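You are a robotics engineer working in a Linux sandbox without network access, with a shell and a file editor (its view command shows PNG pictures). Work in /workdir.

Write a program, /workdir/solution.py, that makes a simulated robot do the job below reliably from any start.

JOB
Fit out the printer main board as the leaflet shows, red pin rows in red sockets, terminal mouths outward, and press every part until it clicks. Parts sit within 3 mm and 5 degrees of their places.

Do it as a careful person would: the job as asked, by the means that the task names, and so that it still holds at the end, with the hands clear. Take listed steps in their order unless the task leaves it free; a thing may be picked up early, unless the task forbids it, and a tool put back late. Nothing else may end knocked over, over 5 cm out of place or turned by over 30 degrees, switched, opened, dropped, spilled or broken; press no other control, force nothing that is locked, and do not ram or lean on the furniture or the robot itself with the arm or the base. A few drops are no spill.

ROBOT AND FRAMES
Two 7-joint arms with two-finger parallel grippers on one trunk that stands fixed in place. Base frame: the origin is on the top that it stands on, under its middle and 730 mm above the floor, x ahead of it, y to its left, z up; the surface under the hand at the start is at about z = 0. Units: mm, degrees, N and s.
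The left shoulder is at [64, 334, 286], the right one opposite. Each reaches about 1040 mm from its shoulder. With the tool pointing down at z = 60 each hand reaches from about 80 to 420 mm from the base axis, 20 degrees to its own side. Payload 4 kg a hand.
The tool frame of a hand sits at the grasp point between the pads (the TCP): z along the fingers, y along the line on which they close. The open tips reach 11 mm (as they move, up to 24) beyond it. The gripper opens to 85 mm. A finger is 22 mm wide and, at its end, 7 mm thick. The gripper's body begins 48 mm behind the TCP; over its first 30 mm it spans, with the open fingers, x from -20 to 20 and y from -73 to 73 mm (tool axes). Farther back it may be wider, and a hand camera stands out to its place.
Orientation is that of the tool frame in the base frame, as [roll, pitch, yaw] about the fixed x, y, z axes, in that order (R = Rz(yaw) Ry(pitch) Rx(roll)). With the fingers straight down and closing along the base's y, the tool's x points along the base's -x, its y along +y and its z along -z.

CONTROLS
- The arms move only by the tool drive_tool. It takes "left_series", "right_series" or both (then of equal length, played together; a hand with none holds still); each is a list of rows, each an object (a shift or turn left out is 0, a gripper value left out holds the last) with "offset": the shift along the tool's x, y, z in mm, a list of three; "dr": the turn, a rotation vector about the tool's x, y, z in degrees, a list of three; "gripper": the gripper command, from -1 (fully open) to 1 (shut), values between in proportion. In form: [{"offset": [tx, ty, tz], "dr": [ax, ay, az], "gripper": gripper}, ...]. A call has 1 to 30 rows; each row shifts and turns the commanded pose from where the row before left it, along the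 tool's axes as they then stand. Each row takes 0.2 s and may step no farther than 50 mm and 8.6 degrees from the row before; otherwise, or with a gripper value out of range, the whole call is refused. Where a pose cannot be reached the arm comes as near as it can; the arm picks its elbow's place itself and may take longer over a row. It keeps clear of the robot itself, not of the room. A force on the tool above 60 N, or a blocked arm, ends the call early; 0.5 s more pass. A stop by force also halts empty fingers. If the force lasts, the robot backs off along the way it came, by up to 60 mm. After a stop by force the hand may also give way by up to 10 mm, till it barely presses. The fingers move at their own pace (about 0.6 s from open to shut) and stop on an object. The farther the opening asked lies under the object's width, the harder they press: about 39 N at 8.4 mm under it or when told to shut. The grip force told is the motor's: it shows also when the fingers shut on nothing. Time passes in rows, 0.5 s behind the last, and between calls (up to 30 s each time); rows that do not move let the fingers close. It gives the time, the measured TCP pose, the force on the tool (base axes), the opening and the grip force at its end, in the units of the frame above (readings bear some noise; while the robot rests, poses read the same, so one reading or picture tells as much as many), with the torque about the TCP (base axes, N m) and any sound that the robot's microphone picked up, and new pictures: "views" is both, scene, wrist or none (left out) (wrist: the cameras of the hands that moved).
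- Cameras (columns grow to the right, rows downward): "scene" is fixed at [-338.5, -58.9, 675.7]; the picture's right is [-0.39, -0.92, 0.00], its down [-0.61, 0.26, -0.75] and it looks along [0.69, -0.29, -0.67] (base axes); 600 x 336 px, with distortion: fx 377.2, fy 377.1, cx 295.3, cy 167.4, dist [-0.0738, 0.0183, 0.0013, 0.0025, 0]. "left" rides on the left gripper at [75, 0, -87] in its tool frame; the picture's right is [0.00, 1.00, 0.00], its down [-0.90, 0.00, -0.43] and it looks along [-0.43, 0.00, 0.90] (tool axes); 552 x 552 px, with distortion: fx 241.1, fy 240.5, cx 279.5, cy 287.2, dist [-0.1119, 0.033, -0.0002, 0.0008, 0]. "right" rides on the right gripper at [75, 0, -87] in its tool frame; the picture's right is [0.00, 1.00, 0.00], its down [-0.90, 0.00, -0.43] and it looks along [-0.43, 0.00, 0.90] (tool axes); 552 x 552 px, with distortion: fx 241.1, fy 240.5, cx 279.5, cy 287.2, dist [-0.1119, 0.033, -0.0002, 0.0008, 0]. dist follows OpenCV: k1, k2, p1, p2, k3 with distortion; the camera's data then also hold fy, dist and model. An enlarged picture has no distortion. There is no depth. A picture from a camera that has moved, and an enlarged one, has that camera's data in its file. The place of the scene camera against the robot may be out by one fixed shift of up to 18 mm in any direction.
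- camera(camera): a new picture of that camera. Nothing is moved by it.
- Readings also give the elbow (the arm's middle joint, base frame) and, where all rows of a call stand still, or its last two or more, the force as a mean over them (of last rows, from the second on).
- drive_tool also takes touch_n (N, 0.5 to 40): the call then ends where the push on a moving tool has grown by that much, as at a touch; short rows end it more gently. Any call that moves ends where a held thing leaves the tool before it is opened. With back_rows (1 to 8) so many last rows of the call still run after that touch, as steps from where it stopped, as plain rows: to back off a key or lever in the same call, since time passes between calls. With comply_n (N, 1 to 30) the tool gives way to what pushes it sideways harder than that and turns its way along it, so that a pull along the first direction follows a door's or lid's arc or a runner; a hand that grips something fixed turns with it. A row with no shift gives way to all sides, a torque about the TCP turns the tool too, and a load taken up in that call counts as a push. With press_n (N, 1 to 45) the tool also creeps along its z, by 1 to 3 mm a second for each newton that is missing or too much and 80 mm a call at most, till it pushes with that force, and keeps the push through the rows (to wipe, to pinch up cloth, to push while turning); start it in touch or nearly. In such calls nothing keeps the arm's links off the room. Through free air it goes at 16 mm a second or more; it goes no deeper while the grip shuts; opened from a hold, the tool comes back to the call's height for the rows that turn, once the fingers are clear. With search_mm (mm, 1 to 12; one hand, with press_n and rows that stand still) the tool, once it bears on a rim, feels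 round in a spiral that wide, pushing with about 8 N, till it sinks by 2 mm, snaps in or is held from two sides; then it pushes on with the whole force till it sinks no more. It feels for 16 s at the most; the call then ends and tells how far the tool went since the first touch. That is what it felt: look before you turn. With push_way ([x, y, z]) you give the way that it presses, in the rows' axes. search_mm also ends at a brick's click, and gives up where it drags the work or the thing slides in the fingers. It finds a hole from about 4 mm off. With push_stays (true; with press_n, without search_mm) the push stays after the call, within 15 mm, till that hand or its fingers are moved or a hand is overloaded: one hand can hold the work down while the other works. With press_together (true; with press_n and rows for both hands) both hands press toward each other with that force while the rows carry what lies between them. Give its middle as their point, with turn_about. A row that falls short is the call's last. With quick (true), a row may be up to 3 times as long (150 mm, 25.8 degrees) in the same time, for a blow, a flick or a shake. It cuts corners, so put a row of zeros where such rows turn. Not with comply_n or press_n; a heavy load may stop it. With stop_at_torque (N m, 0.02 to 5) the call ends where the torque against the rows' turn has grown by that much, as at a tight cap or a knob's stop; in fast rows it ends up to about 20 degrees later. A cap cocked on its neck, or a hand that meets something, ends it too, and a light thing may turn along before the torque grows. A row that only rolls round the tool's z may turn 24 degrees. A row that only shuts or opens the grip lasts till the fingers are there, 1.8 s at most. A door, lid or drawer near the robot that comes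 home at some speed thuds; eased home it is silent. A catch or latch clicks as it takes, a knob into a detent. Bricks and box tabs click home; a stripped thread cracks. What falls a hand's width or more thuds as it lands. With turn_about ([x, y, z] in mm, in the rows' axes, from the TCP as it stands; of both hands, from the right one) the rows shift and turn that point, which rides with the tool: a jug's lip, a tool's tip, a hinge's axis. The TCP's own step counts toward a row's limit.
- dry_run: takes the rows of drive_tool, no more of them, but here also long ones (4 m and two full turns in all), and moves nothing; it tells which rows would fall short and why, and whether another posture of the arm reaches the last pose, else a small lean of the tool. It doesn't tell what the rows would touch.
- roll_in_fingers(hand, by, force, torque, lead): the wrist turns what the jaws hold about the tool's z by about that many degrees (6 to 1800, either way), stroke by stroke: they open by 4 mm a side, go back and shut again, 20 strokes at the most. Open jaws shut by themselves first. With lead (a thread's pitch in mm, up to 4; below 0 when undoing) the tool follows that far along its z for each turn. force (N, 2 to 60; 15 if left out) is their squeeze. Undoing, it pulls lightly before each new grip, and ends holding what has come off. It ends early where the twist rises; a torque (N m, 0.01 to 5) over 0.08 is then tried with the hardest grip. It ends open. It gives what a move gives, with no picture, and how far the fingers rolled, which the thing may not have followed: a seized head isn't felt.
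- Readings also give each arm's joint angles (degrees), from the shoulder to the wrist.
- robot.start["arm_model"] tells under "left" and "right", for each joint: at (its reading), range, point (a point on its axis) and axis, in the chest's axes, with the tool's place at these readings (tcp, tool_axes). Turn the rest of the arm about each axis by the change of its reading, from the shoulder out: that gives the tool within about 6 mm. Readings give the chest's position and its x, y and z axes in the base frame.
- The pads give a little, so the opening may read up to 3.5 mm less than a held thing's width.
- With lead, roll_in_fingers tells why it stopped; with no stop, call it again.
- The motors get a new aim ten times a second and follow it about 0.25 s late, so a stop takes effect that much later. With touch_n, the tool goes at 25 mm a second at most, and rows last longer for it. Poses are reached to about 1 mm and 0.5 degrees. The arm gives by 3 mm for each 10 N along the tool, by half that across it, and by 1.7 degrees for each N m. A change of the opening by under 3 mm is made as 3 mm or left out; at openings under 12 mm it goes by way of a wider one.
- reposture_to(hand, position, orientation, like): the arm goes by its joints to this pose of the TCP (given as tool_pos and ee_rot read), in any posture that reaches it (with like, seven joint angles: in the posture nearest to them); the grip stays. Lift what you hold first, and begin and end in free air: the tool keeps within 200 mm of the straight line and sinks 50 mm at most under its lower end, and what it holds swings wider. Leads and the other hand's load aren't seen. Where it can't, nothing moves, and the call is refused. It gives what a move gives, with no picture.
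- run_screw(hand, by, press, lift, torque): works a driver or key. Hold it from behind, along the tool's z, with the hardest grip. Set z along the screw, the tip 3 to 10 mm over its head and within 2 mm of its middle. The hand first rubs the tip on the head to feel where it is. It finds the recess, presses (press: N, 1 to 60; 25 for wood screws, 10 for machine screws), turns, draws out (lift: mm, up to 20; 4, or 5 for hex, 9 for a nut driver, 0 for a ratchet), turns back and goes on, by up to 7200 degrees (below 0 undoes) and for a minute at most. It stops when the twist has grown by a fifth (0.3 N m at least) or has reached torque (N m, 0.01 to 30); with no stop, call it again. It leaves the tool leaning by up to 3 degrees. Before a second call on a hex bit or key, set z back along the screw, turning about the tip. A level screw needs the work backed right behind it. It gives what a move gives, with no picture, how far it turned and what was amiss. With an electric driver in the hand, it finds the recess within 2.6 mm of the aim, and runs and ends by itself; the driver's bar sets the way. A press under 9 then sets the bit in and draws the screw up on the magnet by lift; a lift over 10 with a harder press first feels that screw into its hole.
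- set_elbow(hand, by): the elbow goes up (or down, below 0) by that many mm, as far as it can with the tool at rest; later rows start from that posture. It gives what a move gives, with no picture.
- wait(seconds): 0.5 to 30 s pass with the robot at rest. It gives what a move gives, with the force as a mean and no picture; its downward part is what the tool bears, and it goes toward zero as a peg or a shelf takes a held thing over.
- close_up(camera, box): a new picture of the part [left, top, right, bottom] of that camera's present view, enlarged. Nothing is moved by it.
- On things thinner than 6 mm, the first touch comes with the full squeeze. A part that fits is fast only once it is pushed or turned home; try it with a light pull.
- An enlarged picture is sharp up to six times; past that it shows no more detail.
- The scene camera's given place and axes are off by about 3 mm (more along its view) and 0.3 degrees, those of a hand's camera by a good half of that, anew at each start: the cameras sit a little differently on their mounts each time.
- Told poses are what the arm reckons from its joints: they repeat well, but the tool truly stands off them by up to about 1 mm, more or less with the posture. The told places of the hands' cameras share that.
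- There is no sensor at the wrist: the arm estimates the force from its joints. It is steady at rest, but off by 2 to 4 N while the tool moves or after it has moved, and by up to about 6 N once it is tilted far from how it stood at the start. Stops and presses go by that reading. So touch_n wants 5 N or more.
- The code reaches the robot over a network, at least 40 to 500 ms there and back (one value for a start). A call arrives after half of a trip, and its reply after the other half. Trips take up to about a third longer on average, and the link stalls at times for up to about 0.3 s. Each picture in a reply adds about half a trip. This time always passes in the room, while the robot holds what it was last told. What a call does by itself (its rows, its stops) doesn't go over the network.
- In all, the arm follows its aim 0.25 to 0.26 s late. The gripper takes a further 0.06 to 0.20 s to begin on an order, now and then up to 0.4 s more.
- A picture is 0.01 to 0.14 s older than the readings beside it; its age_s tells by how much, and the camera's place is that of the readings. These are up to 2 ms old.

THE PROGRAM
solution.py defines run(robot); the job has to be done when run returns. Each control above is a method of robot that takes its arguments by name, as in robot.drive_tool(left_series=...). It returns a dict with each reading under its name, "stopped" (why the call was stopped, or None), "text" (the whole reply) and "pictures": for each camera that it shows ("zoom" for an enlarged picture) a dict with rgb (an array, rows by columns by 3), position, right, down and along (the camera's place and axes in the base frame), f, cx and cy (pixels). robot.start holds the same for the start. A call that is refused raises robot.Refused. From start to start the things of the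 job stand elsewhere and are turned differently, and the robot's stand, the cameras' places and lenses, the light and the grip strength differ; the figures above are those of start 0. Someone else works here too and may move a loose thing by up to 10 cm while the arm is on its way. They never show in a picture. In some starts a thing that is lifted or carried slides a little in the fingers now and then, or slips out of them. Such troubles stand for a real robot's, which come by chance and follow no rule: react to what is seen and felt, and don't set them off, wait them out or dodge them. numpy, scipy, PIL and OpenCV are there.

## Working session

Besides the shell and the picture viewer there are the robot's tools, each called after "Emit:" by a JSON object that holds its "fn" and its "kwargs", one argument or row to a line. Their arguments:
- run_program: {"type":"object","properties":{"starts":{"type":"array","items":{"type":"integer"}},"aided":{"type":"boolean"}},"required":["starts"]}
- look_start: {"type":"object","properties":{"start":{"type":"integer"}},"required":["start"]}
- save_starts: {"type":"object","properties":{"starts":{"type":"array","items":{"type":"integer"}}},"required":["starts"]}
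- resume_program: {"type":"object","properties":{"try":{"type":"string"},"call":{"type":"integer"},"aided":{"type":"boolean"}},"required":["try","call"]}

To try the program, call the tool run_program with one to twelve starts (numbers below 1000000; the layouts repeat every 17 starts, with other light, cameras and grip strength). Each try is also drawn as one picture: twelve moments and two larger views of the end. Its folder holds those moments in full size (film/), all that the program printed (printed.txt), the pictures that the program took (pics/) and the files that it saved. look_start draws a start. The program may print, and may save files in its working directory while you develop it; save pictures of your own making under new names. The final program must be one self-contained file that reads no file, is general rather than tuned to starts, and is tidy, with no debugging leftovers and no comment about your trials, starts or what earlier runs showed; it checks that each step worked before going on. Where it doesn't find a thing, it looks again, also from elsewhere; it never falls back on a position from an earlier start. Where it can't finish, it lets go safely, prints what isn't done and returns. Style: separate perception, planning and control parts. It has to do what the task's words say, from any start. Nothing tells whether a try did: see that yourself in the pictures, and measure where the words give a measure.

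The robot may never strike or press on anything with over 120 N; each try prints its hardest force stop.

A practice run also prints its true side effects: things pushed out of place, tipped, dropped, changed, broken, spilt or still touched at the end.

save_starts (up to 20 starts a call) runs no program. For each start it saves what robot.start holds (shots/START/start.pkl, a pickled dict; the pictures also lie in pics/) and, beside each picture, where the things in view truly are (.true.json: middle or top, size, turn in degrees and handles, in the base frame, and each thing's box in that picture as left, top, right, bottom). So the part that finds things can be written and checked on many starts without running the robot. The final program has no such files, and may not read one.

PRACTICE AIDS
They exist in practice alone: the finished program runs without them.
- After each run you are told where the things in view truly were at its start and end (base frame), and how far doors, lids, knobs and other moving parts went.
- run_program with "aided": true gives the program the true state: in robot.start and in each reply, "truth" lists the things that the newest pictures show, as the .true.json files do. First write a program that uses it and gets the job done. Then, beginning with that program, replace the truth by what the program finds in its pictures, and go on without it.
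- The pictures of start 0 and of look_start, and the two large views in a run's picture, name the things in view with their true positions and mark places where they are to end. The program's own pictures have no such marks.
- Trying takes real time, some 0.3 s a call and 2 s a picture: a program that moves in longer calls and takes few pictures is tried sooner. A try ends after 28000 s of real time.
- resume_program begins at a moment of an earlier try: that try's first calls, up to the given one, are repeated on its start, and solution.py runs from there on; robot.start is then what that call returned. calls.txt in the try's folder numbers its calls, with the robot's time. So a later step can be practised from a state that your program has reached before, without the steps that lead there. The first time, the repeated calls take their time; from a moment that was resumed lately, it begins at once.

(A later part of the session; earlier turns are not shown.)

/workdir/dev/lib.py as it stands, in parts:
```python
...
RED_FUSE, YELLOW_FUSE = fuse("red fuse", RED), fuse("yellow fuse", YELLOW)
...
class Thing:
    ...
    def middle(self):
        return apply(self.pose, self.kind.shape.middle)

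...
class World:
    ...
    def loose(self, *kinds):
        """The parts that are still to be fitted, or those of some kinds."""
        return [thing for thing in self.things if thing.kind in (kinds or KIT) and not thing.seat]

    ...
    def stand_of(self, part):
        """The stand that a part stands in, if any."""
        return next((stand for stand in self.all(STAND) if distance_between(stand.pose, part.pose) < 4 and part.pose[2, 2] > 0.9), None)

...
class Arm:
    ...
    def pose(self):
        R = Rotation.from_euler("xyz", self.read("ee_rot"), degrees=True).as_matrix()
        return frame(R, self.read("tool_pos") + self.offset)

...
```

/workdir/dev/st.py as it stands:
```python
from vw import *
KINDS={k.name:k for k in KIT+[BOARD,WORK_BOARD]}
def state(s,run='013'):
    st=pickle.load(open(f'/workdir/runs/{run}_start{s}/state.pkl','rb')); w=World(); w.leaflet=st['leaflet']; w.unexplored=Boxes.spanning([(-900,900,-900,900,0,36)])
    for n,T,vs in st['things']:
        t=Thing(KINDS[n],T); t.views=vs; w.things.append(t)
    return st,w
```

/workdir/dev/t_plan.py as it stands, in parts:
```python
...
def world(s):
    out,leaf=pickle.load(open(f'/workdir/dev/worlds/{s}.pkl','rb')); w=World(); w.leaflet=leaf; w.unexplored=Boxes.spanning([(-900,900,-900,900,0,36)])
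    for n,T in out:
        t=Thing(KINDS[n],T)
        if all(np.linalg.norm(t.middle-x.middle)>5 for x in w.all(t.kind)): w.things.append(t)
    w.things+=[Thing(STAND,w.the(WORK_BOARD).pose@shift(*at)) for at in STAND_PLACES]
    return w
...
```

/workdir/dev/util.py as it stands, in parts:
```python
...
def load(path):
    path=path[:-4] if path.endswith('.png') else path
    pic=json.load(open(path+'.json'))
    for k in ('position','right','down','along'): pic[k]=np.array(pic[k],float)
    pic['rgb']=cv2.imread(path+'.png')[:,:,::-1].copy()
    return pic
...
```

```bash
cd /workdir && cat src/10_robot.py src/60_arm.py src/65_crew.py src/70_scout.py
```

```text
# ======================================================================
# What is known beforehand: the robot and its cell
# ======================================================================

HANDS = ("left", "right")
FULL_OPENING = 85.0
PAD_HALF_WIDTH, PAD_LENGTH, PAD_THICKNESS = 11.0, 37.5, 7.5
CAMERA_MOUNT = frame(np.array([[0, 1, 0], [-0.9026, 0, -0.4305], [-0.4305, 0, 0.9026]]).T, (75, 0, -87.4))
BENCH = frame(turn(Z, -45))        # x runs along the wall behind the bench, y toward it
WALL_CLEAR_TO = 415.0              # the whiteboard's tray stands out to here
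LEAFLET_CLEAR_AT = 295.0           # open fingers pass over the leaflet's top here
SURVEY_HEIGHT = 335.0              # the hands are well above anything on the bench here
PARKED = {"left": frame(pointing_down(225), (250, 150, 350)), "right": frame(pointing_down(135), (260, -660, 340))}


def on_bench(u, v, z):
    return apply(BENCH, np.stack(np.broadcast_arrays(u, v, z), axis=-1))


def tip_reach(opening):
    """How far the finger tips lie beyond the TCP; the fingers swing on an arc."""
    return np.sqrt(57.15 ** 2 - (opening / 2 - 4.9) ** 2) - 32.5


def both_sides(spans):
    return spans + [(x0, x1, -y0, -y1, z0, z1) for x0, x1, y0, y1, z0, z1 in spans]


def pad_boxes(narrow, wide=None):
    """The space the pads sweep between two openings, in the tool frame."""
    wide = narrow if wide is None else wide
    tip = max(tip_reach(narrow), tip_reach(wide))
    return Boxes.spanning(both_sides([(-PAD_HALF_WIDTH, PAD_HALF_WIDTH, narrow / 2, wide / 2 + PAD_THICKNESS,
                                       tip_reach(wide) - PAD_LENGTH, tip)]))


def finger_boxes(narrow, wide=None):
    wide = narrow if wide is None else wide
    tip, inner, outer = tip_reach(narrow), narrow / 2, wide / 2
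    return pad_boxes(narrow, wide) + Boxes.spanning(both_sides([
        (-7.5, 7.5, inner + 7, outer + 13.5, tip - 40, tip - 6.5),
        (-14.5, 14.5, inner, outer + 20, tip - 62, tip_reach(wide) - 36),
        (-14.5, 14.5, inner, outer + 33, tip - 62, tip_reach(wide) - 43)]))


HAND_BODY = Boxes.spanning([
    (-20, 20, -56, 56, -75, -37), (-20, 20, -73, 73, -100, -50),
    (-38, 38, -27, 27, -260, -98), (-27, 27, -38, 38, -260, -98),
    (-56, -30, -14, 14, -123, -81), (63, 100, -15, 15, -118, -80),
    (30, 80, -46, 46, -172, -105)]).grown(4)
HAND_BALLS = np.array([(0, 0, -235, 45), (20, 0, -160, 68), (0, 0, -85, 75), (82, 0, -98, 28), (0, 0, -15, 50)], float)


def hand_boxes(narrow, wide=None):
    return finger_boxes(narrow, wide) + HAND_BODY


def cell_boxes():
    """The wall, the shelf on it with its brace, the next bench and the trunk."""
    wall = Boxes.spanning([(-1500, 1500, WALL_CLEAR_TO, 900, -100, 1500), (-1500, -295, 80, 900, 735, 1500),
                           (-1500, -335, 140, 900, 600, 735), (-1500, -335, -320, 900, -100, 350)]).at(BENCH)
    pole = Boxes.spanning([(-24, 24, -24, 24, 0, 660), (-70, 90, -90, 90, 620, 800)])
    trunk = (Boxes.column(0, 0, 50, 0, 80) + Boxes.spanning([(-100, 80, -32, 32, 76, 112)])
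             + pole.at(frame(turn(Y, -14), (0, 0, 100))))
    return wall + trunk.grown(5)


# ======================================================================
# Control: one arm
# ======================================================================

GUARD = 9.0             # newtons that end a move which should touch nothing
TOUCH = 6.0             # newtons that tell a touch


class Setback(Exception):
    """A step did not go as planned; some things may have gone astray in it."""

    def __init__(self, message, *astray):
        super().__init__(message)
        self.astray = astray


class Arm:
    """Moves one hand and keeps track of what it was told."""

    def __init__(self, link, name):
        self.link, self.name = link, name
        start = link.robot.start
        self.reach = Reach(Kinematics(start["arm_model"][name], np.array(start["chest position"])))
        self.lens = start["pictures"][name]
        self.mount_error = np.eye(4)
        self.offsets = [np.zeros(3)]            # of the tool as its pictures tell it, from the tool as it reads
        self.aim = self.pose
        self.stop = None                        # the stop at which the hand is down among things
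        self.held = None                        # the part in the fingers
        self.grasp = self.hold = None           # its pose in the tool frame: as it was taken, and as it was last seen

    def body(self):
        """The hand with what it holds, in the tool frame."""
        boxes = hand_boxes(self.opening)
        return boxes + self.held.kind.solid.at(self.hold) if self.held else boxes

    def read(self, key):
        return self.link.readings[f"{self.name}_{key}"]

    @property
    def pose(self):
        R = Rotation.from_euler("xyz", self.read("ee_rot"), degrees=True).as_matrix()
        return frame(R, self.read("tool_pos") + self.offset)

    @property
    def offset(self):
        return np.mean(self.offsets[-8:], axis=0)

    @property
    def posture(self):
        return np.radians(self.read("joint angles"))

    @property
    def opening(self):
        return float(self.read("finger_gap"))

    @property
    def has_hold(self):
        """Whether something keeps the fingers apart, once they have been shut."""
        return self.opening > 1.5

    @property
    def force(self):
        return np.array(self.read("contact_force"), float)

    def drive(self, rows, **options):
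        return self.link.call("drive_tool", **{f"{self.name}_series": rows}, **options)["stopped"]

    def slide(self, T, step=20.0, **options):
        """Take the tool straight to a pose; gives the reason if it was stopped on the way."""
        count = int(np.ceil(max(distance_between(self.aim, T) / step, angle_between(self.aim, T) / 6, 1)))
        poses = [blend(self.aim, T, i / count) for i in range(count + 1)]
        changes = [inverse(a) @ b for a, b in zip(poses, poses[1:])]
        rows = [{"offset": D[:3, 3].tolist(), "dr": Rotation.from_matrix(D[:3, :3]).as_rotvec(degrees=True).tolist()}
                for D in changes]
        for first in range(0, count, 30):
            stopped = self.drive(rows[first:first + 30], **options)
            if stopped:
                line = (T - self.aim)[:3, 3]
                on_line = blend(self.aim, T, np.clip((self.pose - self.aim)[:3, 3] @ line / max(line @ line, 1), 0, 1))
                self.aim = on_line if "touch_n" in options and distance_between(on_line, self.pose) < 3 else self.pose
                return stopped
        self.aim = T
        return None

    def approach(self, stop, tool, short=0.0):
        """From a stop's posture, go down to a tool pose near the stop's own, or short of it; tells whether all was free."""
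        self.stop = stop
        heights = (stop.height, short) if short < stop.height else (short,)
        return not any(self.slide(moved(tool, height * stop.way), 4, touch_n=GUARD) for height in heights)

    def withdraw(self):
        """If the hand is down at a stop, take it straight back up; tells whether it got there in one go."""
        stop, self.stop = self.stop, None
        if stop is None:
            return True
        above = moved(self.aim, max(stop.height + (stop.tool - self.aim)[:3, 3] @ stop.way, 0) * stop.way)
        if self.slide(above, 8):
            self.slide(above, 8)
            return False
        return True

    def push(self, way, limit, room):
        """Push along a way until something snaps in or slips, the force reaches a limit or the room is used up.

        The arm bends aside under load, which the aim makes up for. It eases off in the end.
        """
        start, calm, snaps, opening = self.pose, self.force, self.link.snaps, self.opening
        across = np.eye(3) - np.outer(way, way)
        for _ in range(20):
            force, gone = -self.force @ way, (self.pose - start)[:3, 3]
            slipped = np.linalg.norm(across @ gone) > 3 or abs(self.opening - opening) > 1.5
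            if self.link.snaps > snaps or slipped or force > limit or gone @ way > room:
                break
            if self.slide(moved(self.aim, np.clip((limit + 3 - force) / 3, 1.5, 5) * way + 0.25 * across @ (self.force - calm)), 2):
                break
        self.slide(frame(self.aim[:3, :3], self.pose[:3, 3]), 3)

    def swing(self, q, halvings=3):
        """Go to a posture by the joints; where the robot refuses that in one go, by halves."""
        T = self.reach.kin.forward(q)[2][0]
        orientation = Rotation.from_matrix(T[:3, :3]).as_euler("xyz", degrees=True)
        try:
            reply = self.link.call("reposture_to", hand=self.name, position=(T[:3, 3] - self.offset).tolist(),
                                   orientation=orientation.tolist(), like=np.degrees(q).tolist())
        except self.link.robot.Refused:
            reply = None
        if reply is None and halvings:
            for goal in ((self.posture + q) / 2, q):
                self.swing(goal, halvings - 1)
            return
        stopped = reply["stopped"] if reply else self.slide(T)
        self.aim = T
        if stopped or distance_between(self.pose, T) > 5:
            self.aim = self.pose
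            raise Setback(f"the {self.name} arm did not get to where it should")

    def set_opening(self, opening):
        self.drive([{"gripper": float(np.clip(1 - 2 * opening / FULL_OPENING, -1, 1))}])

    def look(self, point, radius):
        """An enlarged picture of what lies within a radius of a point."""
        lens = self.lens
        p = apply(inverse(self.pose @ CAMERA_MOUNT @ self.mount_error), point)
        if p[2] < 20:
            raise Setback("the place is behind the camera")
        span = p[:2] / p[2] + np.array([[-1, -1], [1, 1], [-1, 1], [1, -1]]) * radius / p[2]
        r2 = np.minimum(np.sum(span ** 2, axis=1, keepdims=True), 2.5)
        pixels = span * (1 + lens["dist"][0] * r2 + lens["dist"][1] * r2 ** 2) * lens["f"] + (lens["cx"], lens["cy"])
        size = lens["rgb"].shape[0]
        half = np.clip(np.ptp(pixels, axis=0).max() / 2, size / 12, size / 2)
        middle = np.clip((pixels.min(axis=0) + pixels.max(axis=0)) / 2, half, size - half)
        box = np.round(np.concatenate([middle - half, middle + half])).astype(int).tolist()
        picture = self.link.call("close_up", camera=self.name, box=box)["pictures"]["zoom"]
        view = View(picture["rgb"], picture["f"], picture["cx"], picture["cy"],
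                    camera_pose(picture), self.mount_error, self.opening)
        before = self.offset
        self.offsets.append(view.tool[:3, 3] - self.read("tool_pos"))
        self.aim = moved(self.aim, self.offset - before)
        return view


class Link:
    """The connection to the robot, with its newest readings and a count of the snaps that it has heard."""

    def __init__(self, robot):
        self.robot = robot
        self.readings = dict(robot.start)
        self.snaps = 0

    def call(self, control, **arguments):
        reply = getattr(self.robot, control)(**arguments)
        self.readings.update(reply)
        heard = " ".join(line for line in reply["text"].splitlines() if line.startswith("heard"))
        self.snaps += heard.count("snap") + heard.count("click")
        return reply


# ======================================================================
# Control: the two arms together
# ======================================================================

class Crew:
    """One arm works at a time, while the other one waits out of the way."""

    def __init__(self, robot, world):
        self.link, self.world = Link(robot), world
        self.arms = {name: Arm(self.link, name) for name in HANDS}
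        self.parked = {name: arm.reach.postures(PARKED[name], world.room)[0][0] for name, arm in self.arms.items()}

    def other(self, arm):
        return self.arms[HANDS[1 - HANDS.index(arm.name)]]

    def obstacles(self, arm, *without):
        """What an arm has to keep clear of once the other one is parked."""
        other = self.other(arm)
        return self.world.obstacles(*without) + other.reach.body(self.parked[other.name])

    def is_parked(self, arm):
        return np.abs(arm.posture - self.parked[arm.name]).max() < np.radians(8)

    def park(self, arm):
        if not self.is_parked(arm):
            self.move(arm, self.parked[arm.name])

    def rise(self, arm):
        """From its start, take a hand over the leaflet, away from the wall and up above the things on the bench."""
        x, y, z = arm.aim[:3, 3]
        share = 190 / max(BENCH[:3, 1] @ (x, y, 0), 190)
        for place in ((x, y, max(z, LEAFLET_CLEAR_AT)), (x * share, y * share, max(z, SURVEY_HEIGHT))):
            if np.linalg.norm(place - arm.aim[:3, 3]) > 1:
                arm.slide(frame(arm.aim[:3, :3], place), 30)

    def move(self, arm, posture):
        other = self.other(arm)
        obstacles = self.world.obstacles(arm.held) + self.world.unexplored + other.reach.body(other.posture)
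        way = arm.reach.path(arm.posture, posture, obstacles, arm.body())
        if way is None:
            ends = arm.posture, self.parked[arm.name], posture
            legs = [arm.reach.path(a, b, obstacles, arm.body()) for a, b in zip(ends, ends[1:])]
            if not all(legs):
                raise Setback(f"no free way for the {arm.name} arm")
            way = legs[0] + legs[1]
        for q in way:
            arm.swing(q)

    def travel(self, arm, posture):
        self.park(self.other(arm))
        self.move(arm, posture)

    def picture(self, arm, place, radius):
        """A picture of a place from where an arm stands."""
        view, other = arm.look(place, radius), self.other(arm)
        view.arms = view.fingers + arm.reach.limbs(arm.posture) + other.reach.body(other.posture)
        return view

    def look(self, place, radius, distance, earlier=(), arms=None, slant=25):
        """A picture of a place from a viewpoint that adds to the earlier ones."""
        options = []
        for arm in arms or self.arms.values():
            found = viewpoints(arm.reach, arm.posture, place, min(radius / 3, 12), distance,
                               self.obstacles(arm), self.world.unexplored, arm.body(), earlier, slant)
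            options += [(cost + 2 * (not self.is_parked(self.other(arm))), arm, q) for cost, q in found[:3]]
        for _, arm, posture in sorted(options, key=lambda option: option[0]):
            try:
                self.travel(arm, posture)
            except Setback:
                continue
            return self.picture(arm, place, radius)
        raise Setback("no viewpoint on the place")




# ======================================================================
# Control: looking for things
# ======================================================================

BENCH_PLACES = [on_bench(u, v, 15) for v, way in ((120, 1), (-110, -1)) for u in range(110, 700, 170)[::way]]


class Scout:
    """Takes the cameras round and keeps the world up to date."""

    def __init__(self, crew):
        self.crew, self.world = crew, crew.world
        self.astray = []            # things that are not where they were last seen

    def from_station(self, hand, station, targets, radius):
        arm = self.crew.arms[hand]
        T = frame(pointing_down(225), on_bench(*station, SURVEY_HEIGHT + 10))
        postures, _ = arm.reach.postures(T, self.crew.obstacles(arm) + self.world.unexplored, arm.posture)
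        if not len(postures):
            raise Setback("there is no posture for a view from above")
        self.crew.travel(arm, postures[0])
        return [self.crew.picture(arm, on_bench(*target), radius) for target in targets]

    def overview(self, aside):
        """Pictures of the whole bench from above, in which the leaflet and the work board are found."""
        views = self.from_station("right", aside + (540, -10), [(540, -40, 10), (330, -40, 10)], 220)
        pair = [self.from_station("left", aside + station, [(380, 220, 100)], 290)[0] for station in ((360, 100), (250, 70))]
        views += self.from_station("left", aside + (190, -10), [(150, -40, 10), (380, -40, 10)], 220)
        if not self.world.the(WORK_BOARD):
            leaflet, agreement = find_leaflet(pair)
            work_board, share = find_work_board(views)
            if agreement < 0.3 or share < 0.2:
                raise Setback("the leaflet or the work board does not show")
            self.world.leaflet = leaflet_boxes(along_foot(leaflet, views + pair))
            self.world.things += [Thing(WORK_BOARD, work_board)] + [Thing(STAND, work_board @ shift(*at)) for at in STAND_PLACES]
        return views

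    def leads(self, views, colour, closely=False):
        """Patches of a colour that nothing known accounts for; those on top of the large things count only if asked."""
        things = (self.world.lookalikes([colour, GREEN] if colour == LIME else [colour]) if closely
                  else self.world.solids(self.world.the(WORK_BOARD)))
        return [lead for view in views for lead in find_leads(view, cell_boxes() + self.world.leaflet + things.grown(3), colour)]

    def calibrate(self, arm, place):
        """Find the main board near a place, and from it how the arm's camera sits on its mount."""
        views, board, arm.mount_error = [], self.world.the(BOARD), np.eye(4)
        for distance, slant in ((220, 25), (260, 35), (190, 40), (220, 10), (200, 30), (240, 20)):
            views.append(self.crew.look(place, 95, distance, views, [arm], slant))
            if len(views) >= 4:
                error, fit = calibrate(views, (board or recognise(BOARD, views, place)).pose)
                if fit.support > 0.28:
                    arm.mount_error = error
                    self.world.put(board or Thing(BOARD, fit.pose), self.world.settled(BOARD, fit.pose))
                    return
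        raise Setback("the main board is not where it seemed to be")

    def begin(self, aside):
        """Get to know the bench and both cameras, and find the parts; the first views are taken aside by so much."""
        views = self.overview(np.array(aside))
        place = densest_place(self.leads(views, RED))
        if place is None:
            raise Setback("the main board does not show")
        self.world.unexplored = Boxes.spanning([(-900, 900, -900, 900, 0, 75)])
        self.calibrate(self.crew.arms["left"], place)
        self.world.unexplored = Boxes.spanning([(-900, 900, -900, 900, 0, LOOSE_THINGS_TOP)])
        self.calibrate(self.crew.arms["right"], self.world.the(BOARD).middle - 10 * Z)
        self.follow_leads(views)

    def examine(self, place, kinds, closely=False):
        """Look at a place from several sides, and note the part of one of these kinds that is there, if any."""
        views, large = [], BRIDGE in kinds
        others = (self.world.lookalikes([mark for kind in kinds for mark in kind.marks]) if closely
                  else self.world.solids(self.world.the(WORK_BOARD)))
        while len(views) < 4:
            try:
                views.append(self.crew.look(place, 105 if large else 38, 220 if large else 165, views))
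            except Setback:
                break
            if len(views) < 2:
                continue
            best = max((recognise(kind, views, place, others) for kind in kinds), key=lambda sighting: sighting.merit)
            if best.credible and (len(views) == 4 or best.clear and (best.sure or len(views) == 3)):
                self.world.put(Thing(best.kind, best.pose), self.world.settled(best.kind, best.pose))
                return True
            if best.match < 0.45 or best.support < 0.07 * len(views):
                break
            place = apply(best.pose, best.kind.shape.middle)
        return False

    def follow_leads(self, views, closely=False, in_vain=()):
        """Examine what shows in some views until no part is missing; gives the leads that came to nothing."""
        def kinds_for(lead):
            return [kind for kind in CUES[lead.colour]
                    if kind in self.world.missing() and (kind is BRIDGE) == (lead.colour == ORANGE and lead.area > 900)]

        in_vain, most = list(in_vain), len(in_vain) + 3 * len(views)
        while self.world.missing() and len(in_vain) < most:
            tries = {colour: sum(old.colour == colour for old in in_vain) for colour in CUES if self.world.missing() & set(CUES[colour])}
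            leads = (lead for colour in sorted(tries, key=tries.get)
                     for lead in sorted(self.leads(views, colour, closely), key=lambda lead: -lead.strength)
                     if kinds_for(lead) and all(old.colour != colour or np.linalg.norm(old.place - lead.place) > 12 for old in in_vain))
            lead = next(leads, None)
            if lead is None:
                break
            if not self.examine(lead.place, kinds_for(lead), closely):
                in_vain.append(lead)
        return in_vain

    def search(self, kind, places, slant):
        """Look over one place after another until no part of a kind is missing."""
        in_vain = []
        for place in places:
            if kind in self.world.missing():
                with contextlib.suppress(Setback):
                    in_vain = self.follow_leads([self.crew.look(place, 160, 280, slant=slant)], True, in_vain)

    def find_part(self, part):
        """Look for a part where it went astray, and around there."""
        place = np.append(part.middle[:2], min(part.middle[2], 30))
        self.search(part.kind, [place], 10)
        if part.kind in self.world.missing():
            self.examine(place, [part.kind], True)
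        self.search(part.kind, sorted(BENCH_PLACES, key=lambda other: np.linalg.norm(other - place))[:4], 15)

    def find_board(self):
        """Find the main board anew, with all that is fitted on it."""
        board, views = self.world.the(BOARD), []
        for distance in (230, 270, 210):
            views.append(self.crew.look(board.middle, 130, distance, views))
        riders = sum((thing.solid for thing in self.world.things if thing.seat), Boxes())
        seen = find_shifted(BOARD, board.pose, views, riders.at(inverse(board.pose)))
        if not seen.as_expected:
            seen = recognise(BOARD, views, board.middle)
        if not seen.as_expected:
            raise Setback("the main board does not show", board)
        self.world.put(board, self.world.settled(BOARD, seen.pose))

    def note_astray(self, things):
        for thing in dict.fromkeys(things):
            if thing in self.world.loose():
                self.world.things.remove(thing)
            self.astray.append(thing)

    def provide(self, kind):
        """Find again what has gone astray, and see that a loose part of a kind is known."""
        while self.astray:
            thing = self.astray.pop(0)
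            if thing not in self.world.things:
                self.find_part(thing)
            elif thing.kind is not STAND:
                self.find_board()
        for slant in (10, 35):
            if not self.world.loose(kind):
                self.search(kind, BENCH_PLACES, slant)
        if not self.world.loose(kind):
            raise Setback(f"no {kind.name} shows")
```

```bash
cd /workdir && cat dev/go.py && cat dev/t_plan.py && cat dev/ed.py && cat dev/tr.py && ls dev dev/worlds && grep -n "STAND\|stand_of" src/*.py dev/go.py dev/t_plan.py dev/kp.py | cut -c1-150
```

```text
"""dev runner: the real program with logging"""
import sys; sys.path.insert(0,'/workdir/dev')
from log import *
from t_plan import desc
import copy,traceback
def which(robot):
    for n in range(17):
        s=pickle.load(open(f'/workdir/shots/{n}/start.pkl','rb'))
        if np.allclose(s['left_tool_pos'],robot.start['left_tool_pos'],atol=0.3) and np.allclose(s['right_tool_pos'],robot.start['right_tool_pos'],atol=0.3): return n
def slim(v):
    v=copy.copy(v); v.__dict__.pop('smooth',None); v.rgb=cv2.imencode('.jpg',v.rgb,[1,97])[1]; return v
def go(robot,plans={},go_on=True,limit=5400):
    f=Fitter(robot); s=which(robot); c=f.crew; steps=STEPS
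    if s in plans:
        w,c=restore(robot,s); f.world,f.crew=w,c; f.scout,f.handler=Scout(c),Handler(c); steps=[STEPS[i] for i in plans[s]]
        f.survey=lambda:[c.rise(a) for a in c.arms.values()]
    tr=Trace(c); tr.limit=limit; tap=Tap(c.link); keep=open('keep.pkl','wb')
    def dump(*x): pickle.dump((tr.n,)+x,keep); keep.flush()
    track0,rec0,mis0,next0,fill0,init0=lib.track,lib.recognise,lib.misplacement,Planner.next_transfer,f.fill,Setback.__init__
    def track(kind,T,view,axes,sway,others,steps=None):
        r=track0(kind,T,view,axes,sway,others,steps); dump('track',kind.name,T,slim(view),axes,sway,others,r.pose,r.match,r.support)
        tr.say('track',kind.name,'m %.2f s %.2f'%(r.match,r.support),'' if r.as_expected else 'FAIL','step',pose6(inverse(T)@r.pose),tap.err(kind,r.pose)+' pre '+tap.err(kind,T)[4:] if kind is not STAND else ''); return r
    def rec(kind,views,place,others=Boxes()):
        r=rec0(kind,views,place,others); dump('rec',kind.name,place,[slim(v) for v in views],others,r.pose,r.match,r.support)
        tr.say('rec',kind.name,len(views),bench(place),'m %.2f s %.2f'%(r.match,r.support),r.clear,tap.err(kind,r.pose)); return r
    def mis(kind,T):
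        r=mis0(kind,T)
        if r[0]<15 and abs(r[1])<30: tr.say('rel',pose6(T),'aside %.2f'%r[0])
        return r
    def nxt(p):
        t0=time.process_time(); t=next0(p); tr.say('PLAN',p.seat.kind.name,t and t.part.kind.name,t and desc(t),t and bench(t.part.middle),'%.0fs'%(time.process_time()-t0))
        dump('plan',STEPS.index(p.seat),[(x.kind.name,x.pose,x.seat and STEPS.index(x.seat)) for x in f.world.things],f.world.leaflet); return t
    def init(e,m,*a): init0(e,m,*a); tr.say('SETBACK',m)
    lib.track,lib.recognise,lib.misplacement,Planner.next_transfer,Setback.__init__=track,rec,mis,nxt,init
    try:
        if f.survey():
            for seat in steps:
                if seat.carrier is BRIDGE and not f.is_filled(STEPS[-2]): break
                f.fill(seat); tr.say('SEAT',seat.kind.name,f.is_filled(seat))
                if not f.is_filled(seat) and not go_on: break
    except Exception: tr.say(traceback.format_exc()); print(traceback.format_exc()[-600:])
    finally: f.finish()
    print('layout',s,'calls',tr.n,'t %.0f cpu %.0f real %.0f'%(c.link.readings['t'],time.process_time(),time.time()-tr.t0))
from st import *
from fake import Fake
import time
def world(s):
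    out,leaf=pickle.load(open(f'/workdir/dev/worlds/{s}.pkl','rb')); w=World(); w.leaflet=leaf; w.unexplored=Boxes.spanning([(-900,900,-900,900,0,36)])
    for n,T in out:
        t=Thing(KINDS[n],T)
        if all(np.linalg.norm(t.middle-x.middle)>5 for x in w.all(t.kind)): w.things.append(t)
    w.things+=[Thing(STAND,w.the(WORK_BOARD).pose@shift(*at)) for at in STAND_PLACES]
    return w
def lean(T): return np.degrees(np.arccos(min(1,-T[2,2])))*(1 if T[2,0]>0 else -1)
def desc(t):
    g=t.grip.hold; return 't%.0f %s w%.0f s%.0f %.0f>%.0f %s c%.1f'%(np.degrees(np.arccos(np.clip(t.part.pose[2,2],-1,1))),t.arm.name[0]+("" if t.grip.square else " DRAG %.0fmm %.0fdeg"%(distance_between(t.pick.tool,t.put.tool),angle_between(t.pick.tool,t.put.tool)) if isinstance(t,Drag) else " ROUGH tl%.0f"%np.degrees(np.arcsin(t.pick.tool[2,1]))),t.grip.width,np.degrees(np.arccos(min(1,-g[2,2]))),lean(t.pick.tool),lean(t.put.tool),t.seat.carrier.name[-5:] if t.seat else apply(inverse(BENCH),t.goal[:3,3])[:2].round().astype(int),t.cost)
def play(s,w,quiet=False):
    c=Crew(Fake(s),w); t00=time.time(); n=0; worst=0
    for seat in STEPS:
        out=[]; bad=False
        if not [x for x in w.loose() if x.kind is seat.kind]: continue
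        for k in range(8):
            t0=time.time(); t=Planner(c,seat).next_transfer(); worst=max(worst,time.time()-t0)
            if not t:
                bad=True; out.append('NONE '+str([(apply(inverse(BENCH),x.middle).round(),round(np.degrees(np.arccos(np.clip(x.pose[2,2],-1,1))))) for x in w.all(seat.kind) if not x.seat])); break
            n+=1; bad|=bool(t.seat) and t.cost>(23 if seat.slant>45 else 10)
            with w.supposing(t.part,shift(z=-500)):
                way=t.arm.reach.path(t.pick.posture,t.put.posture,c.obstacles(t.arm)+w.unexplored,hand_boxes(t.grip.width)+t.part.kind.solid.at(t.grip.hold))
            top=max(t.arm.reach.kin.forward(q)[2][0][2,3] for q in way) if way else -1; bad|=top<0 or top>220 or not t.grip.square
            out.append(('' if t.part.kind is seat.kind else t.part.kind.name+' ')+desc(t)+' p%d/%.0f %.0fs'%(len(way or []),top,time.time()-t0))
            if t.seat is seat: t.part.pose=t.goal; t.part.seat=seat; break
            t.part.pose=t.goal if t.seat else w.settled(t.part.kind,laid_flat(t.part.kind,t.goal))
        if not quiet or bad or len(out)>3: print(s,seat.kind.name[:6],' | '.join(out),flush=True)
    print(s,'transfers',n,'time %.0f worst %.0f'%(time.time()-t00,worst),flush=True)
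if __name__=='__main__':
    for s in sys.argv[1:]:
        if s!='q': play(int(s),world(s),'q' in sys.argv)
def path(f): return '/workdir/src/'+f+('' if f.endswith('.py') else '.py')
def sub(f,a,b):
    f=path(f); s=open(f).read(); assert s.count(a)==1,(f,a[:60],s.count(a)); open(f,'w').write(s.replace(a,b))
def cut(f,a,b,new):
    """replace from a (incl) up to b (excl; None = end)"""
    f=path(f); s=open(f).read(); assert s.count(a)==1,(f,a[:60],s.count(a)); i=s.index(a); j=len(s) if b is None else s.index(b,i+1)
    open(f,'w').write(s[:i]+new+s[j:])
"""compact trace: tr.py run start [from to] [-a]"""
import sys,re,glob
a=[x for x in sys.argv[1:] if not x.startswith('-')]; f=glob.glob(f'/workdir/runs/*{a[0]}_start{a[1]}/trace.txt')[-1]
lo,hi=(int(a[2]),int(a[3])) if len(a)>2 else (0,99999); n=0; full='-a' in sys.argv; brief='-b' in sys.argv
for l in open(f):
    m=re.match(r'(\d+) t',l)
    if m: n=int(m[1])
    if not lo<=n<=hi or 'times; it has' in l or l.startswith("    {'stopped in"): continue
    l=re.sub(r' +',' ',l.rstrip()).replace('[ ','[').replace(' ]',']')
    if m:
        if not full or 'close_up' in l: continue
        l=re.sub(r' r\d+ ',' ',l).replace('drive_too ','').replace('g[] ','').replace("{'touch_n': ",'T').replace('.0}','').replace('reposture','rp')
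        l=re.sub(r'stopped in row (\d+) \(\w+ hand\): the force on the tool changed.*',r'TOUCH@\1',l)
    else:
        if brief and not re.search('PLAN|SETBACK|SEAT|FAIL|heard|Error',l): continue
        l=('%d'%n)+l.replace('# ','').replace('track ','').replace('stepper ','').replace('main ','').replace(', ',' ').replace('step ','')
    print(l[:200])
dev:
__pycache__
a.txt
b.txt
b3_0.pkl
b3_7.pkl
board.pkl
board2.pkl
build.py
cal.pkl
cal_0.pkl
cal_8.pkl
cat0.py
collect.py
dbg.py
dim2.py
dim_bridge.pkl
dim_driver.pkl
dim_fan.pkl
dim_green.pkl
dim_orange.pkl
dim_radio.pkl
dim_red.pkl
dim_yellow.pkl
dims.py
e1.py
e2.py
e3.py
e4.py
e5.py
e6.py
e7.py
e8.py
ed.py
explore.py
fake.py
go.py
go0.sh
kp.py
lib.py
loc_0.pkl
loc_8.pkl
log.py
m_board.py
m_board2.py
m_board3.py
m_parts.py
m_parts2.py
mk2.py
mkworld.py
mon.sh
mon.txt
o.png
pl_a.txt
poses.pkl
probe1.py
rep0.py
see0.py
sheet.py
src_bak1
src_bak2
src_bak3
src_bak4
src_bak5
st.py
t1.py
t10.py
t11.py
t12.py
t13.py
t14.py
t15.py
t16.py
t17.py
t18.py
t19.py
t2.py
t20.py
t21.py
t22.py
t23.py
t24.py
t25.py
t26.py
t27.py
t28.py
t29.py
t3.py
t30.py
t31.py
t32.py
t33.py
t4.py
t5.py
t6.py
t7.py
t8.py
t9.py
t_board.py
t_col.py
t_leads.py
t_leaf.py
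t_park.py
t_plan.py
t_surv.py
tf.py
top.py
tr.py
ts.py
tt.py
util.py
vw.py
worlds

dev/worlds:
0.pkl
1.pkl
10.pkl
11.pkl
12.pkl
13.pkl
14.pkl
15.pkl
16.pkl
2.pkl
3.pkl
4.pkl
5.pkl
6.pkl
7.pkl
8.pkl
9.pkl
src/12_parts.py:107:STAND = Kind("fuse stand", Shape([(GREY, *wall) for wall in pocket_rim((21.6, 7.8), (16.4, 3.1), 0, 7)], [(GREY, *span(16.4, 3.1, 
src/12_parts.py:109:STAND_PLACES = [(129, 69.3, 12), (184, 69.3, 12)]       # on the work board
src/12_parts.py:130:IN_STAND = {kind: Seat(kind, STAND, (0, 0, 0.4), 6.6, 180, 55) for kind in (RED_FUSE, YELLOW_FUSE)}
src/30_world.py:50:    def stand_of(self, part):
src/30_world.py:52:        return next((stand for stand in self.all(STAND) if distance_between(stand.pose, part.pose) < 4 and part.pose[2, 2] > 0.9), 
src/55_plan.py:90:        in_stand = self.world.stand_of(part)
src/55_plan.py:124:        seats = [(self.seat, 0)] + [(seat, 2 * ONE_MORE) for kind, seat in IN_STAND.items() if kind is self.seat.kind]
src/70_scout.py:37:            self.world.things += [Thing(WORK_BOARD, work_board)] + [Thing(STAND, work_board @ shift(*at)) for at in STAND_PLACES]
src/70_scout.py:152:            elif thing.kind is not STAND:
src/80_handler.py:11:IN_SEAT, IN_STAND_SLOT, FIXED = (0.3, 0.3, 5, 2, 1), (1, 1, 0.2, 1, 1), (3, 3, 0.2, 0.05, 1)
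src/80_handler.py:49:        if thing.kind is STAND or self.world.stand_of(thing):
src/80_handler.py:50:            sway, steps = FIXED if thing.kind is STAND else IN_STAND_SLOT, list(itertools.product((-2.5, 0, 2.5), (-2.5, 0, 2.5),
dev/go.py:22:        tr.say('track',kind.name,'m %.2f s %.2f'%(r.match,r.support),'' if r.as_expected else 'FAIL','step',pose6(inverse(T)@r.pose),tap.
dev/t_plan.py:9:    w.things+=[Thing(STAND,w.the(WORK_BOARD).pose@shift(*at)) for at in STAND_PLACES]
dev/kp.py:2:KINDS['fuse stand']=STAND
```

```bash
cd /workdir && ls shots | head -40; python3 - <<'E'
import json,glob
for s in range(17):
    fs=glob.glob(f'shots/{s}/pics/*scene.true.json')
    if not fs: continue
    d=json.load(open(fs[0]))
    L=d if isinstance(d,list) else d.get('things',d)
    print(s,[(t.get('name'),t.get('middle') or t.get('top'),t.get('size')) for t in L if 'fuse' in str(t.get('name')) or 'stand' in str(t.get('name'))])
E
```

```text
0
1
10
11
12
13
14
15
16
2
3
4
5
6
7
8
9
0 [('board fuse', None, [19.0, 6.0, 19.0]), ('board fuse', None, [19.0, 6.0, 19.0])]
1 [('board fuse', None, [19.0, 6.0, 19.0]), ('board fuse', None, [19.0, 6.0, 19.0])]
2 [('board fuse', None, [19.0, 6.0, 19.0]), ('board fuse', None, [19.0, 6.0, 19.0])]
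3 [('board fuse', None, [19.0, 6.0, 19.0]), ('board fuse', None, [19.0, 6.0, 19.0])]
4 [('board fuse', None, [19.0, 6.0, 19.0]), ('board fuse', None, [19.0, 6.0, 19.0])]
5 [('board fuse', None, [19.0, 6.0, 19.0]), ('board fuse', None, [19.0, 6.0, 19.0])]
6 [('board fuse', None, [19.0, 6.0, 19.0]), ('board fuse', None, [19.0, 6.0, 19.0])]
7 [('board fuse', None, [19.0, 6.0, 19.0]), ('board fuse', None, [19.0, 6.0, 19.0])]
8 [('board fuse', None, [19.0, 6.0, 19.0]), ('board fuse', None, [19.0, 6.0, 19.0])]
9 [('board fuse', None, [19.0, 6.0, 19.0]), ('board fuse', None, [19.0, 6.0, 19.0])]
10 [('board fuse', None, [19.0, 6.0, 19.0]), ('board fuse', None, [19.0, 6.0, 19.0])]
11 [('board fuse', None, [19.0, 6.0, 19.0]), ('board fuse', None, [19.0, 6.0, 19.0])]
12 [('board fuse', None, [19.0, 6.0, 19.0]), ('board fuse', None, [19.0, 6.0, 19.0])]
13 [('board fuse', None, [19.0, 6.0, 19.0]), ('board fuse', None, [19.0, 6.0, 19.0])]
14 [('board fuse', None, [19.0, 6.0, 19.0]), ('board fuse', None, [19.0, 6.0, 19.0])]
15 [('board fuse', None, [19.0, 6.0, 19.0]), ('board fuse', None, [19.0, 6.0, 19.0])]
16 [('board fuse', None, [19.0, 6.0, 19.0]), ('board fuse', None, [19.0, 6.0, 19.0])]
```

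```bash
cd /workdir && export OMP_NUM_THREADS=1 && cd dev && python3 - <<'E'
from t_plan import *
for s in range(17):
    w=world(s)
    print(s,[(t.kind.name[:3],np.round(t.middle[2],1),round(np.degrees(np.arccos(np.clip(t.pose[2,2],-1,1)))), bool(w.stand_of(t))) for t in w.loose(RED_FUSE,YELLOW_FUSE)])
E
cat log.py | head -80; cat kp.py
```

```text
0 [('yel', np.float64(14.2), 87, False), ('red', np.float64(14.2), 87, False)]
1 [('red', np.float64(2.2), 87, False), ('yel', np.float64(14.2), 87, False)]
2 [('yel', np.float64(2.2), 87, False), ('red', np.float64(14.2), 87, False)]
3 [('red', np.float64(14.2), 87, False), ('yel', np.float64(14.2), 87, False)]
4 [('yel', np.float64(14.2), 87, False), ('red', np.float64(14.2), 87, False)]
5 [('yel', np.float64(14.2), 87, False), ('red', np.float64(2.2), 87, False)]
6 [('yel', np.float64(2.2), 87, False), ('red', np.float64(14.2), 87, False)]
7 [('red', np.float64(14.2), 87, False), ('yel', np.float64(14.2), 87, False)]
8 [('yel', np.float64(14.2), 87, False), ('red', np.float64(14.2), 87, False)]
9 [('yel', np.float64(2.2), 87, False), ('red', np.float64(14.2), 87, False)]
10 [('red', np.float64(14.2), 87, False), ('yel', np.float64(14.2), 87, False)]
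11 [('red', np.float64(14.2), 87, False), ('yel', np.float64(2.2), 87, False)]
12 [('yel', np.float64(14.2), 87, False), ('red', np.float64(2.2), 87, False)]
13 [('red', np.float64(14.2), 87, False), ('yel', np.float64(14.2), 87, False)]
14 [('yel', np.float64(14.2), 87, False), ('red', np.float64(14.2), 87, False)]
15 [('red', np.float64(2.2), 87, False), ('yel', np.float64(14.2), 87, False)]
16 [('yel', np.float64(14.2), 87, False), ('red', np.float64(14.2), 87, False)]
"""dev logging helpers"""
import sys; sys.path.insert(0,'/workdir/dev')
import lib
from lib import *
import pickle,time
np.set_printoptions(precision=1,suppress=True,linewidth=170)
NAMES={'stepper driver':'stepper driver','radio module':'radio module','red fuse':'board fuse','yellow fuse':'board fuse','green terminal':'terminal block','orange terminal':'terminal block','fan bridge':'fan bridge','fan':'driver fan','main board':'printer main board','work board':'small work board'}
class Tap:
    def __init__(s,link):
        s.link=link; s.truth=link.robot.start.get('truth') or []; s.n=0; call=link.call
        def call2(c,**k):
            r=call(c,**k); s.n+=1
            if r.get('truth'): s.truth=r['truth']
            return r
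        link.call=call2
    def err(s,kind,T):
        m=apply(T,kind.shape.middle); c=[t for t in s.truth if t['name']==NAMES[kind.name]]
        if not c: return 'no truth'
        t=min(c,key=lambda t:np.linalg.norm(m-t['centre']))
        return 'err %s tilt %.0f/%d'%(m-t['centre'],np.degrees(np.arccos(np.clip(T[2,2],-1,1))),t['tilt'])
def bench(p): return apply(inverse(BENCH),p).round()
class Trace:
    """writes every call to trace.txt"""
    def __init__(s,crew,name='trace.txt'):
        s.f=open(name,'w'); link=crew.link; call=link.call; s.n=0; s.crew=crew; s.t0=time.time(); s.texts=open('texts.txt','w')
        s.limit=1e9
        def call2(c,**k):
            if time.time()-s.t0>s.limit: s.limit=1e9; raise TimeoutError('real time limit')
            try: r=call(c,**k)
            except link.robot.Refused as e:
                s.say('REFUSED',c,k.get('hand'),np.round(k.get('like',[])),str(e)[:150]); raise
            s.n+=1
            h=k.get('hand') or k.get('camera') or ('left' if 'left_series' in k else 'right')
            rows=k.get(h+'_series'); what=''
            if rows: what='%d rows %s g%s'%(len(rows),np.round(np.sum([x.get('offset',[0,0,0]) for x in rows],axis=0),2),[round(x['gripper'],2) for x in rows if 'gripper' in x])
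            opts={a:b for a,b in k.items() if a not in('left_series','right_series','hand','position','orientation','like','camera')}
            R=link.readings
            s.f.write('%d t%.1f r%.0f %s %s %s %s -> p%s F%s gap %.1f %s\n'%(s.n,R['t'],time.time()-s.t0,c[:9],h[0],what,opts or '',np.array(R[h+'_tool_pos']),np.array(R[h+'_contact_force']),R[h+'_finger_gap'],'' if c=='close_up' else r.get('stopped') or ''))
            extra={a:b for a,b in r.items() if not a.startswith(('left','right','chest')) and a not in('t','text','pictures','stopped','truth')}
            if extra: s.f.write('    %s\n'%extra)
            s.texts.write('--- %d\n%s\n'%(s.n,r['text'])); s.f.flush(); s.texts.flush()
            return r
        link.call=call2
    def say(s,*a): s.f.write('  # '+' '.join(str(x) for x in a)+'\n'); s.f.flush()
def pose6(T): return '%s %s'%(np.round(T[:3,3],2).tolist(),np.round(Rotation.from_matrix(T[:3,:3]).as_rotvec(degrees=True),1).tolist())
def restore(robot,s):
    from st import state
    from t_plan import world
    w=world(s); c=Crew(robot,w)
    if s==9: errs={h:e[0] for h,e in state(9)[0]['arms'].items()}
    else:
        cal={**pickle.load(open('/workdir/dev/cal_0.pkl','rb')),**pickle.load(open('/workdir/dev/cal_8.pkl','rb'))}; errs={h:cal[s,h][0] for h in HANDS}
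    for h,a in c.arms.items(): a.mount_error=errs[h]
    return w,c
from st import *
KINDS['fuse stand']=STAND
def keep(run,s):
    f=open(glob.glob(f'/workdir/runs/*{run}_start{s}/keep.pkl')[-1],'rb'); out=[]
    def fat(v): v.rgb=cv2.imdecode(v.rgb,1); return v
    while True:
        try: x=list(pickle.load(f))
        except (EOFError,pickle.UnpicklingError): return out
        if x[1]=='track': fat(x[4])
        if x[1]=='rec': [fat(v) for v in x[4]]
        out.append(x)
def planworld(x):
    w=World(); w.leaflet=x[4]; w.unexplored=Boxes.spanning([(-900,900,-900,900,0,36)])
    for n,T,seat in x[3]:
        t=Thing(KINDS[n],T); t.seat=None if seat is None else STEPS[seat]; w.things.append(t)
    return w,STEPS[x[2]]
def tile(ims,cols,size=500):
    ims=[cv2.resize(i,(size,size),interpolation=cv2.INTER_AREA) for i in ims]; ims+=[np.zeros_like(ims[0])]*(-len(ims)%cols)
    cv2.imwrite('/workdir/dev/o.png',np.vstack([np.hstack(ims[i:i+cols]) for i in range(0,len(ims),cols)]))
def crop(im,v,p,r,zoom=2):
    c=v.project(p)*zoom; h=int(r*v.scale(p)*zoom); return cv2.getRectSubPix(im,(2*h,2*h),(float(c[0]),float(c[1])))
if __name__=='__main__':
    # kp.py run start n[:kindprefix] ... 
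    K=keep(sys.argv[1],sys.argv[2]); ims=[]
    for a in sys.argv[3:]:
        n,_,k=a.partition(':'); raw=k.endswith('!'); k=k.rstrip('!')
        for x in K:
            if x[0]!=int(n) or x[1]=='plan' or not x[2].startswith(k): continue
            kind=KINDS[x[2]]; pose=x[-3]
            for v in [x[4]] if x[1]=='track' else x[4]:
                im=show(kind.shape,moved(pose,9999*Z*raw),v,3); im=crop(im,v,apply(pose,kind.shape.middle),min(kind.shape.radius*1.2+8,60),3)
                im=cv2.resize(im,(500,500),interpolation=cv2.INTER_AREA); cv2.putText(im,'%s %s'%(n,x[2]),(4,16),0,0.55,(255,255,0),2); ims.append(im)
            break
    tile(ims,3 if len(ims)!=4 else 2)
```

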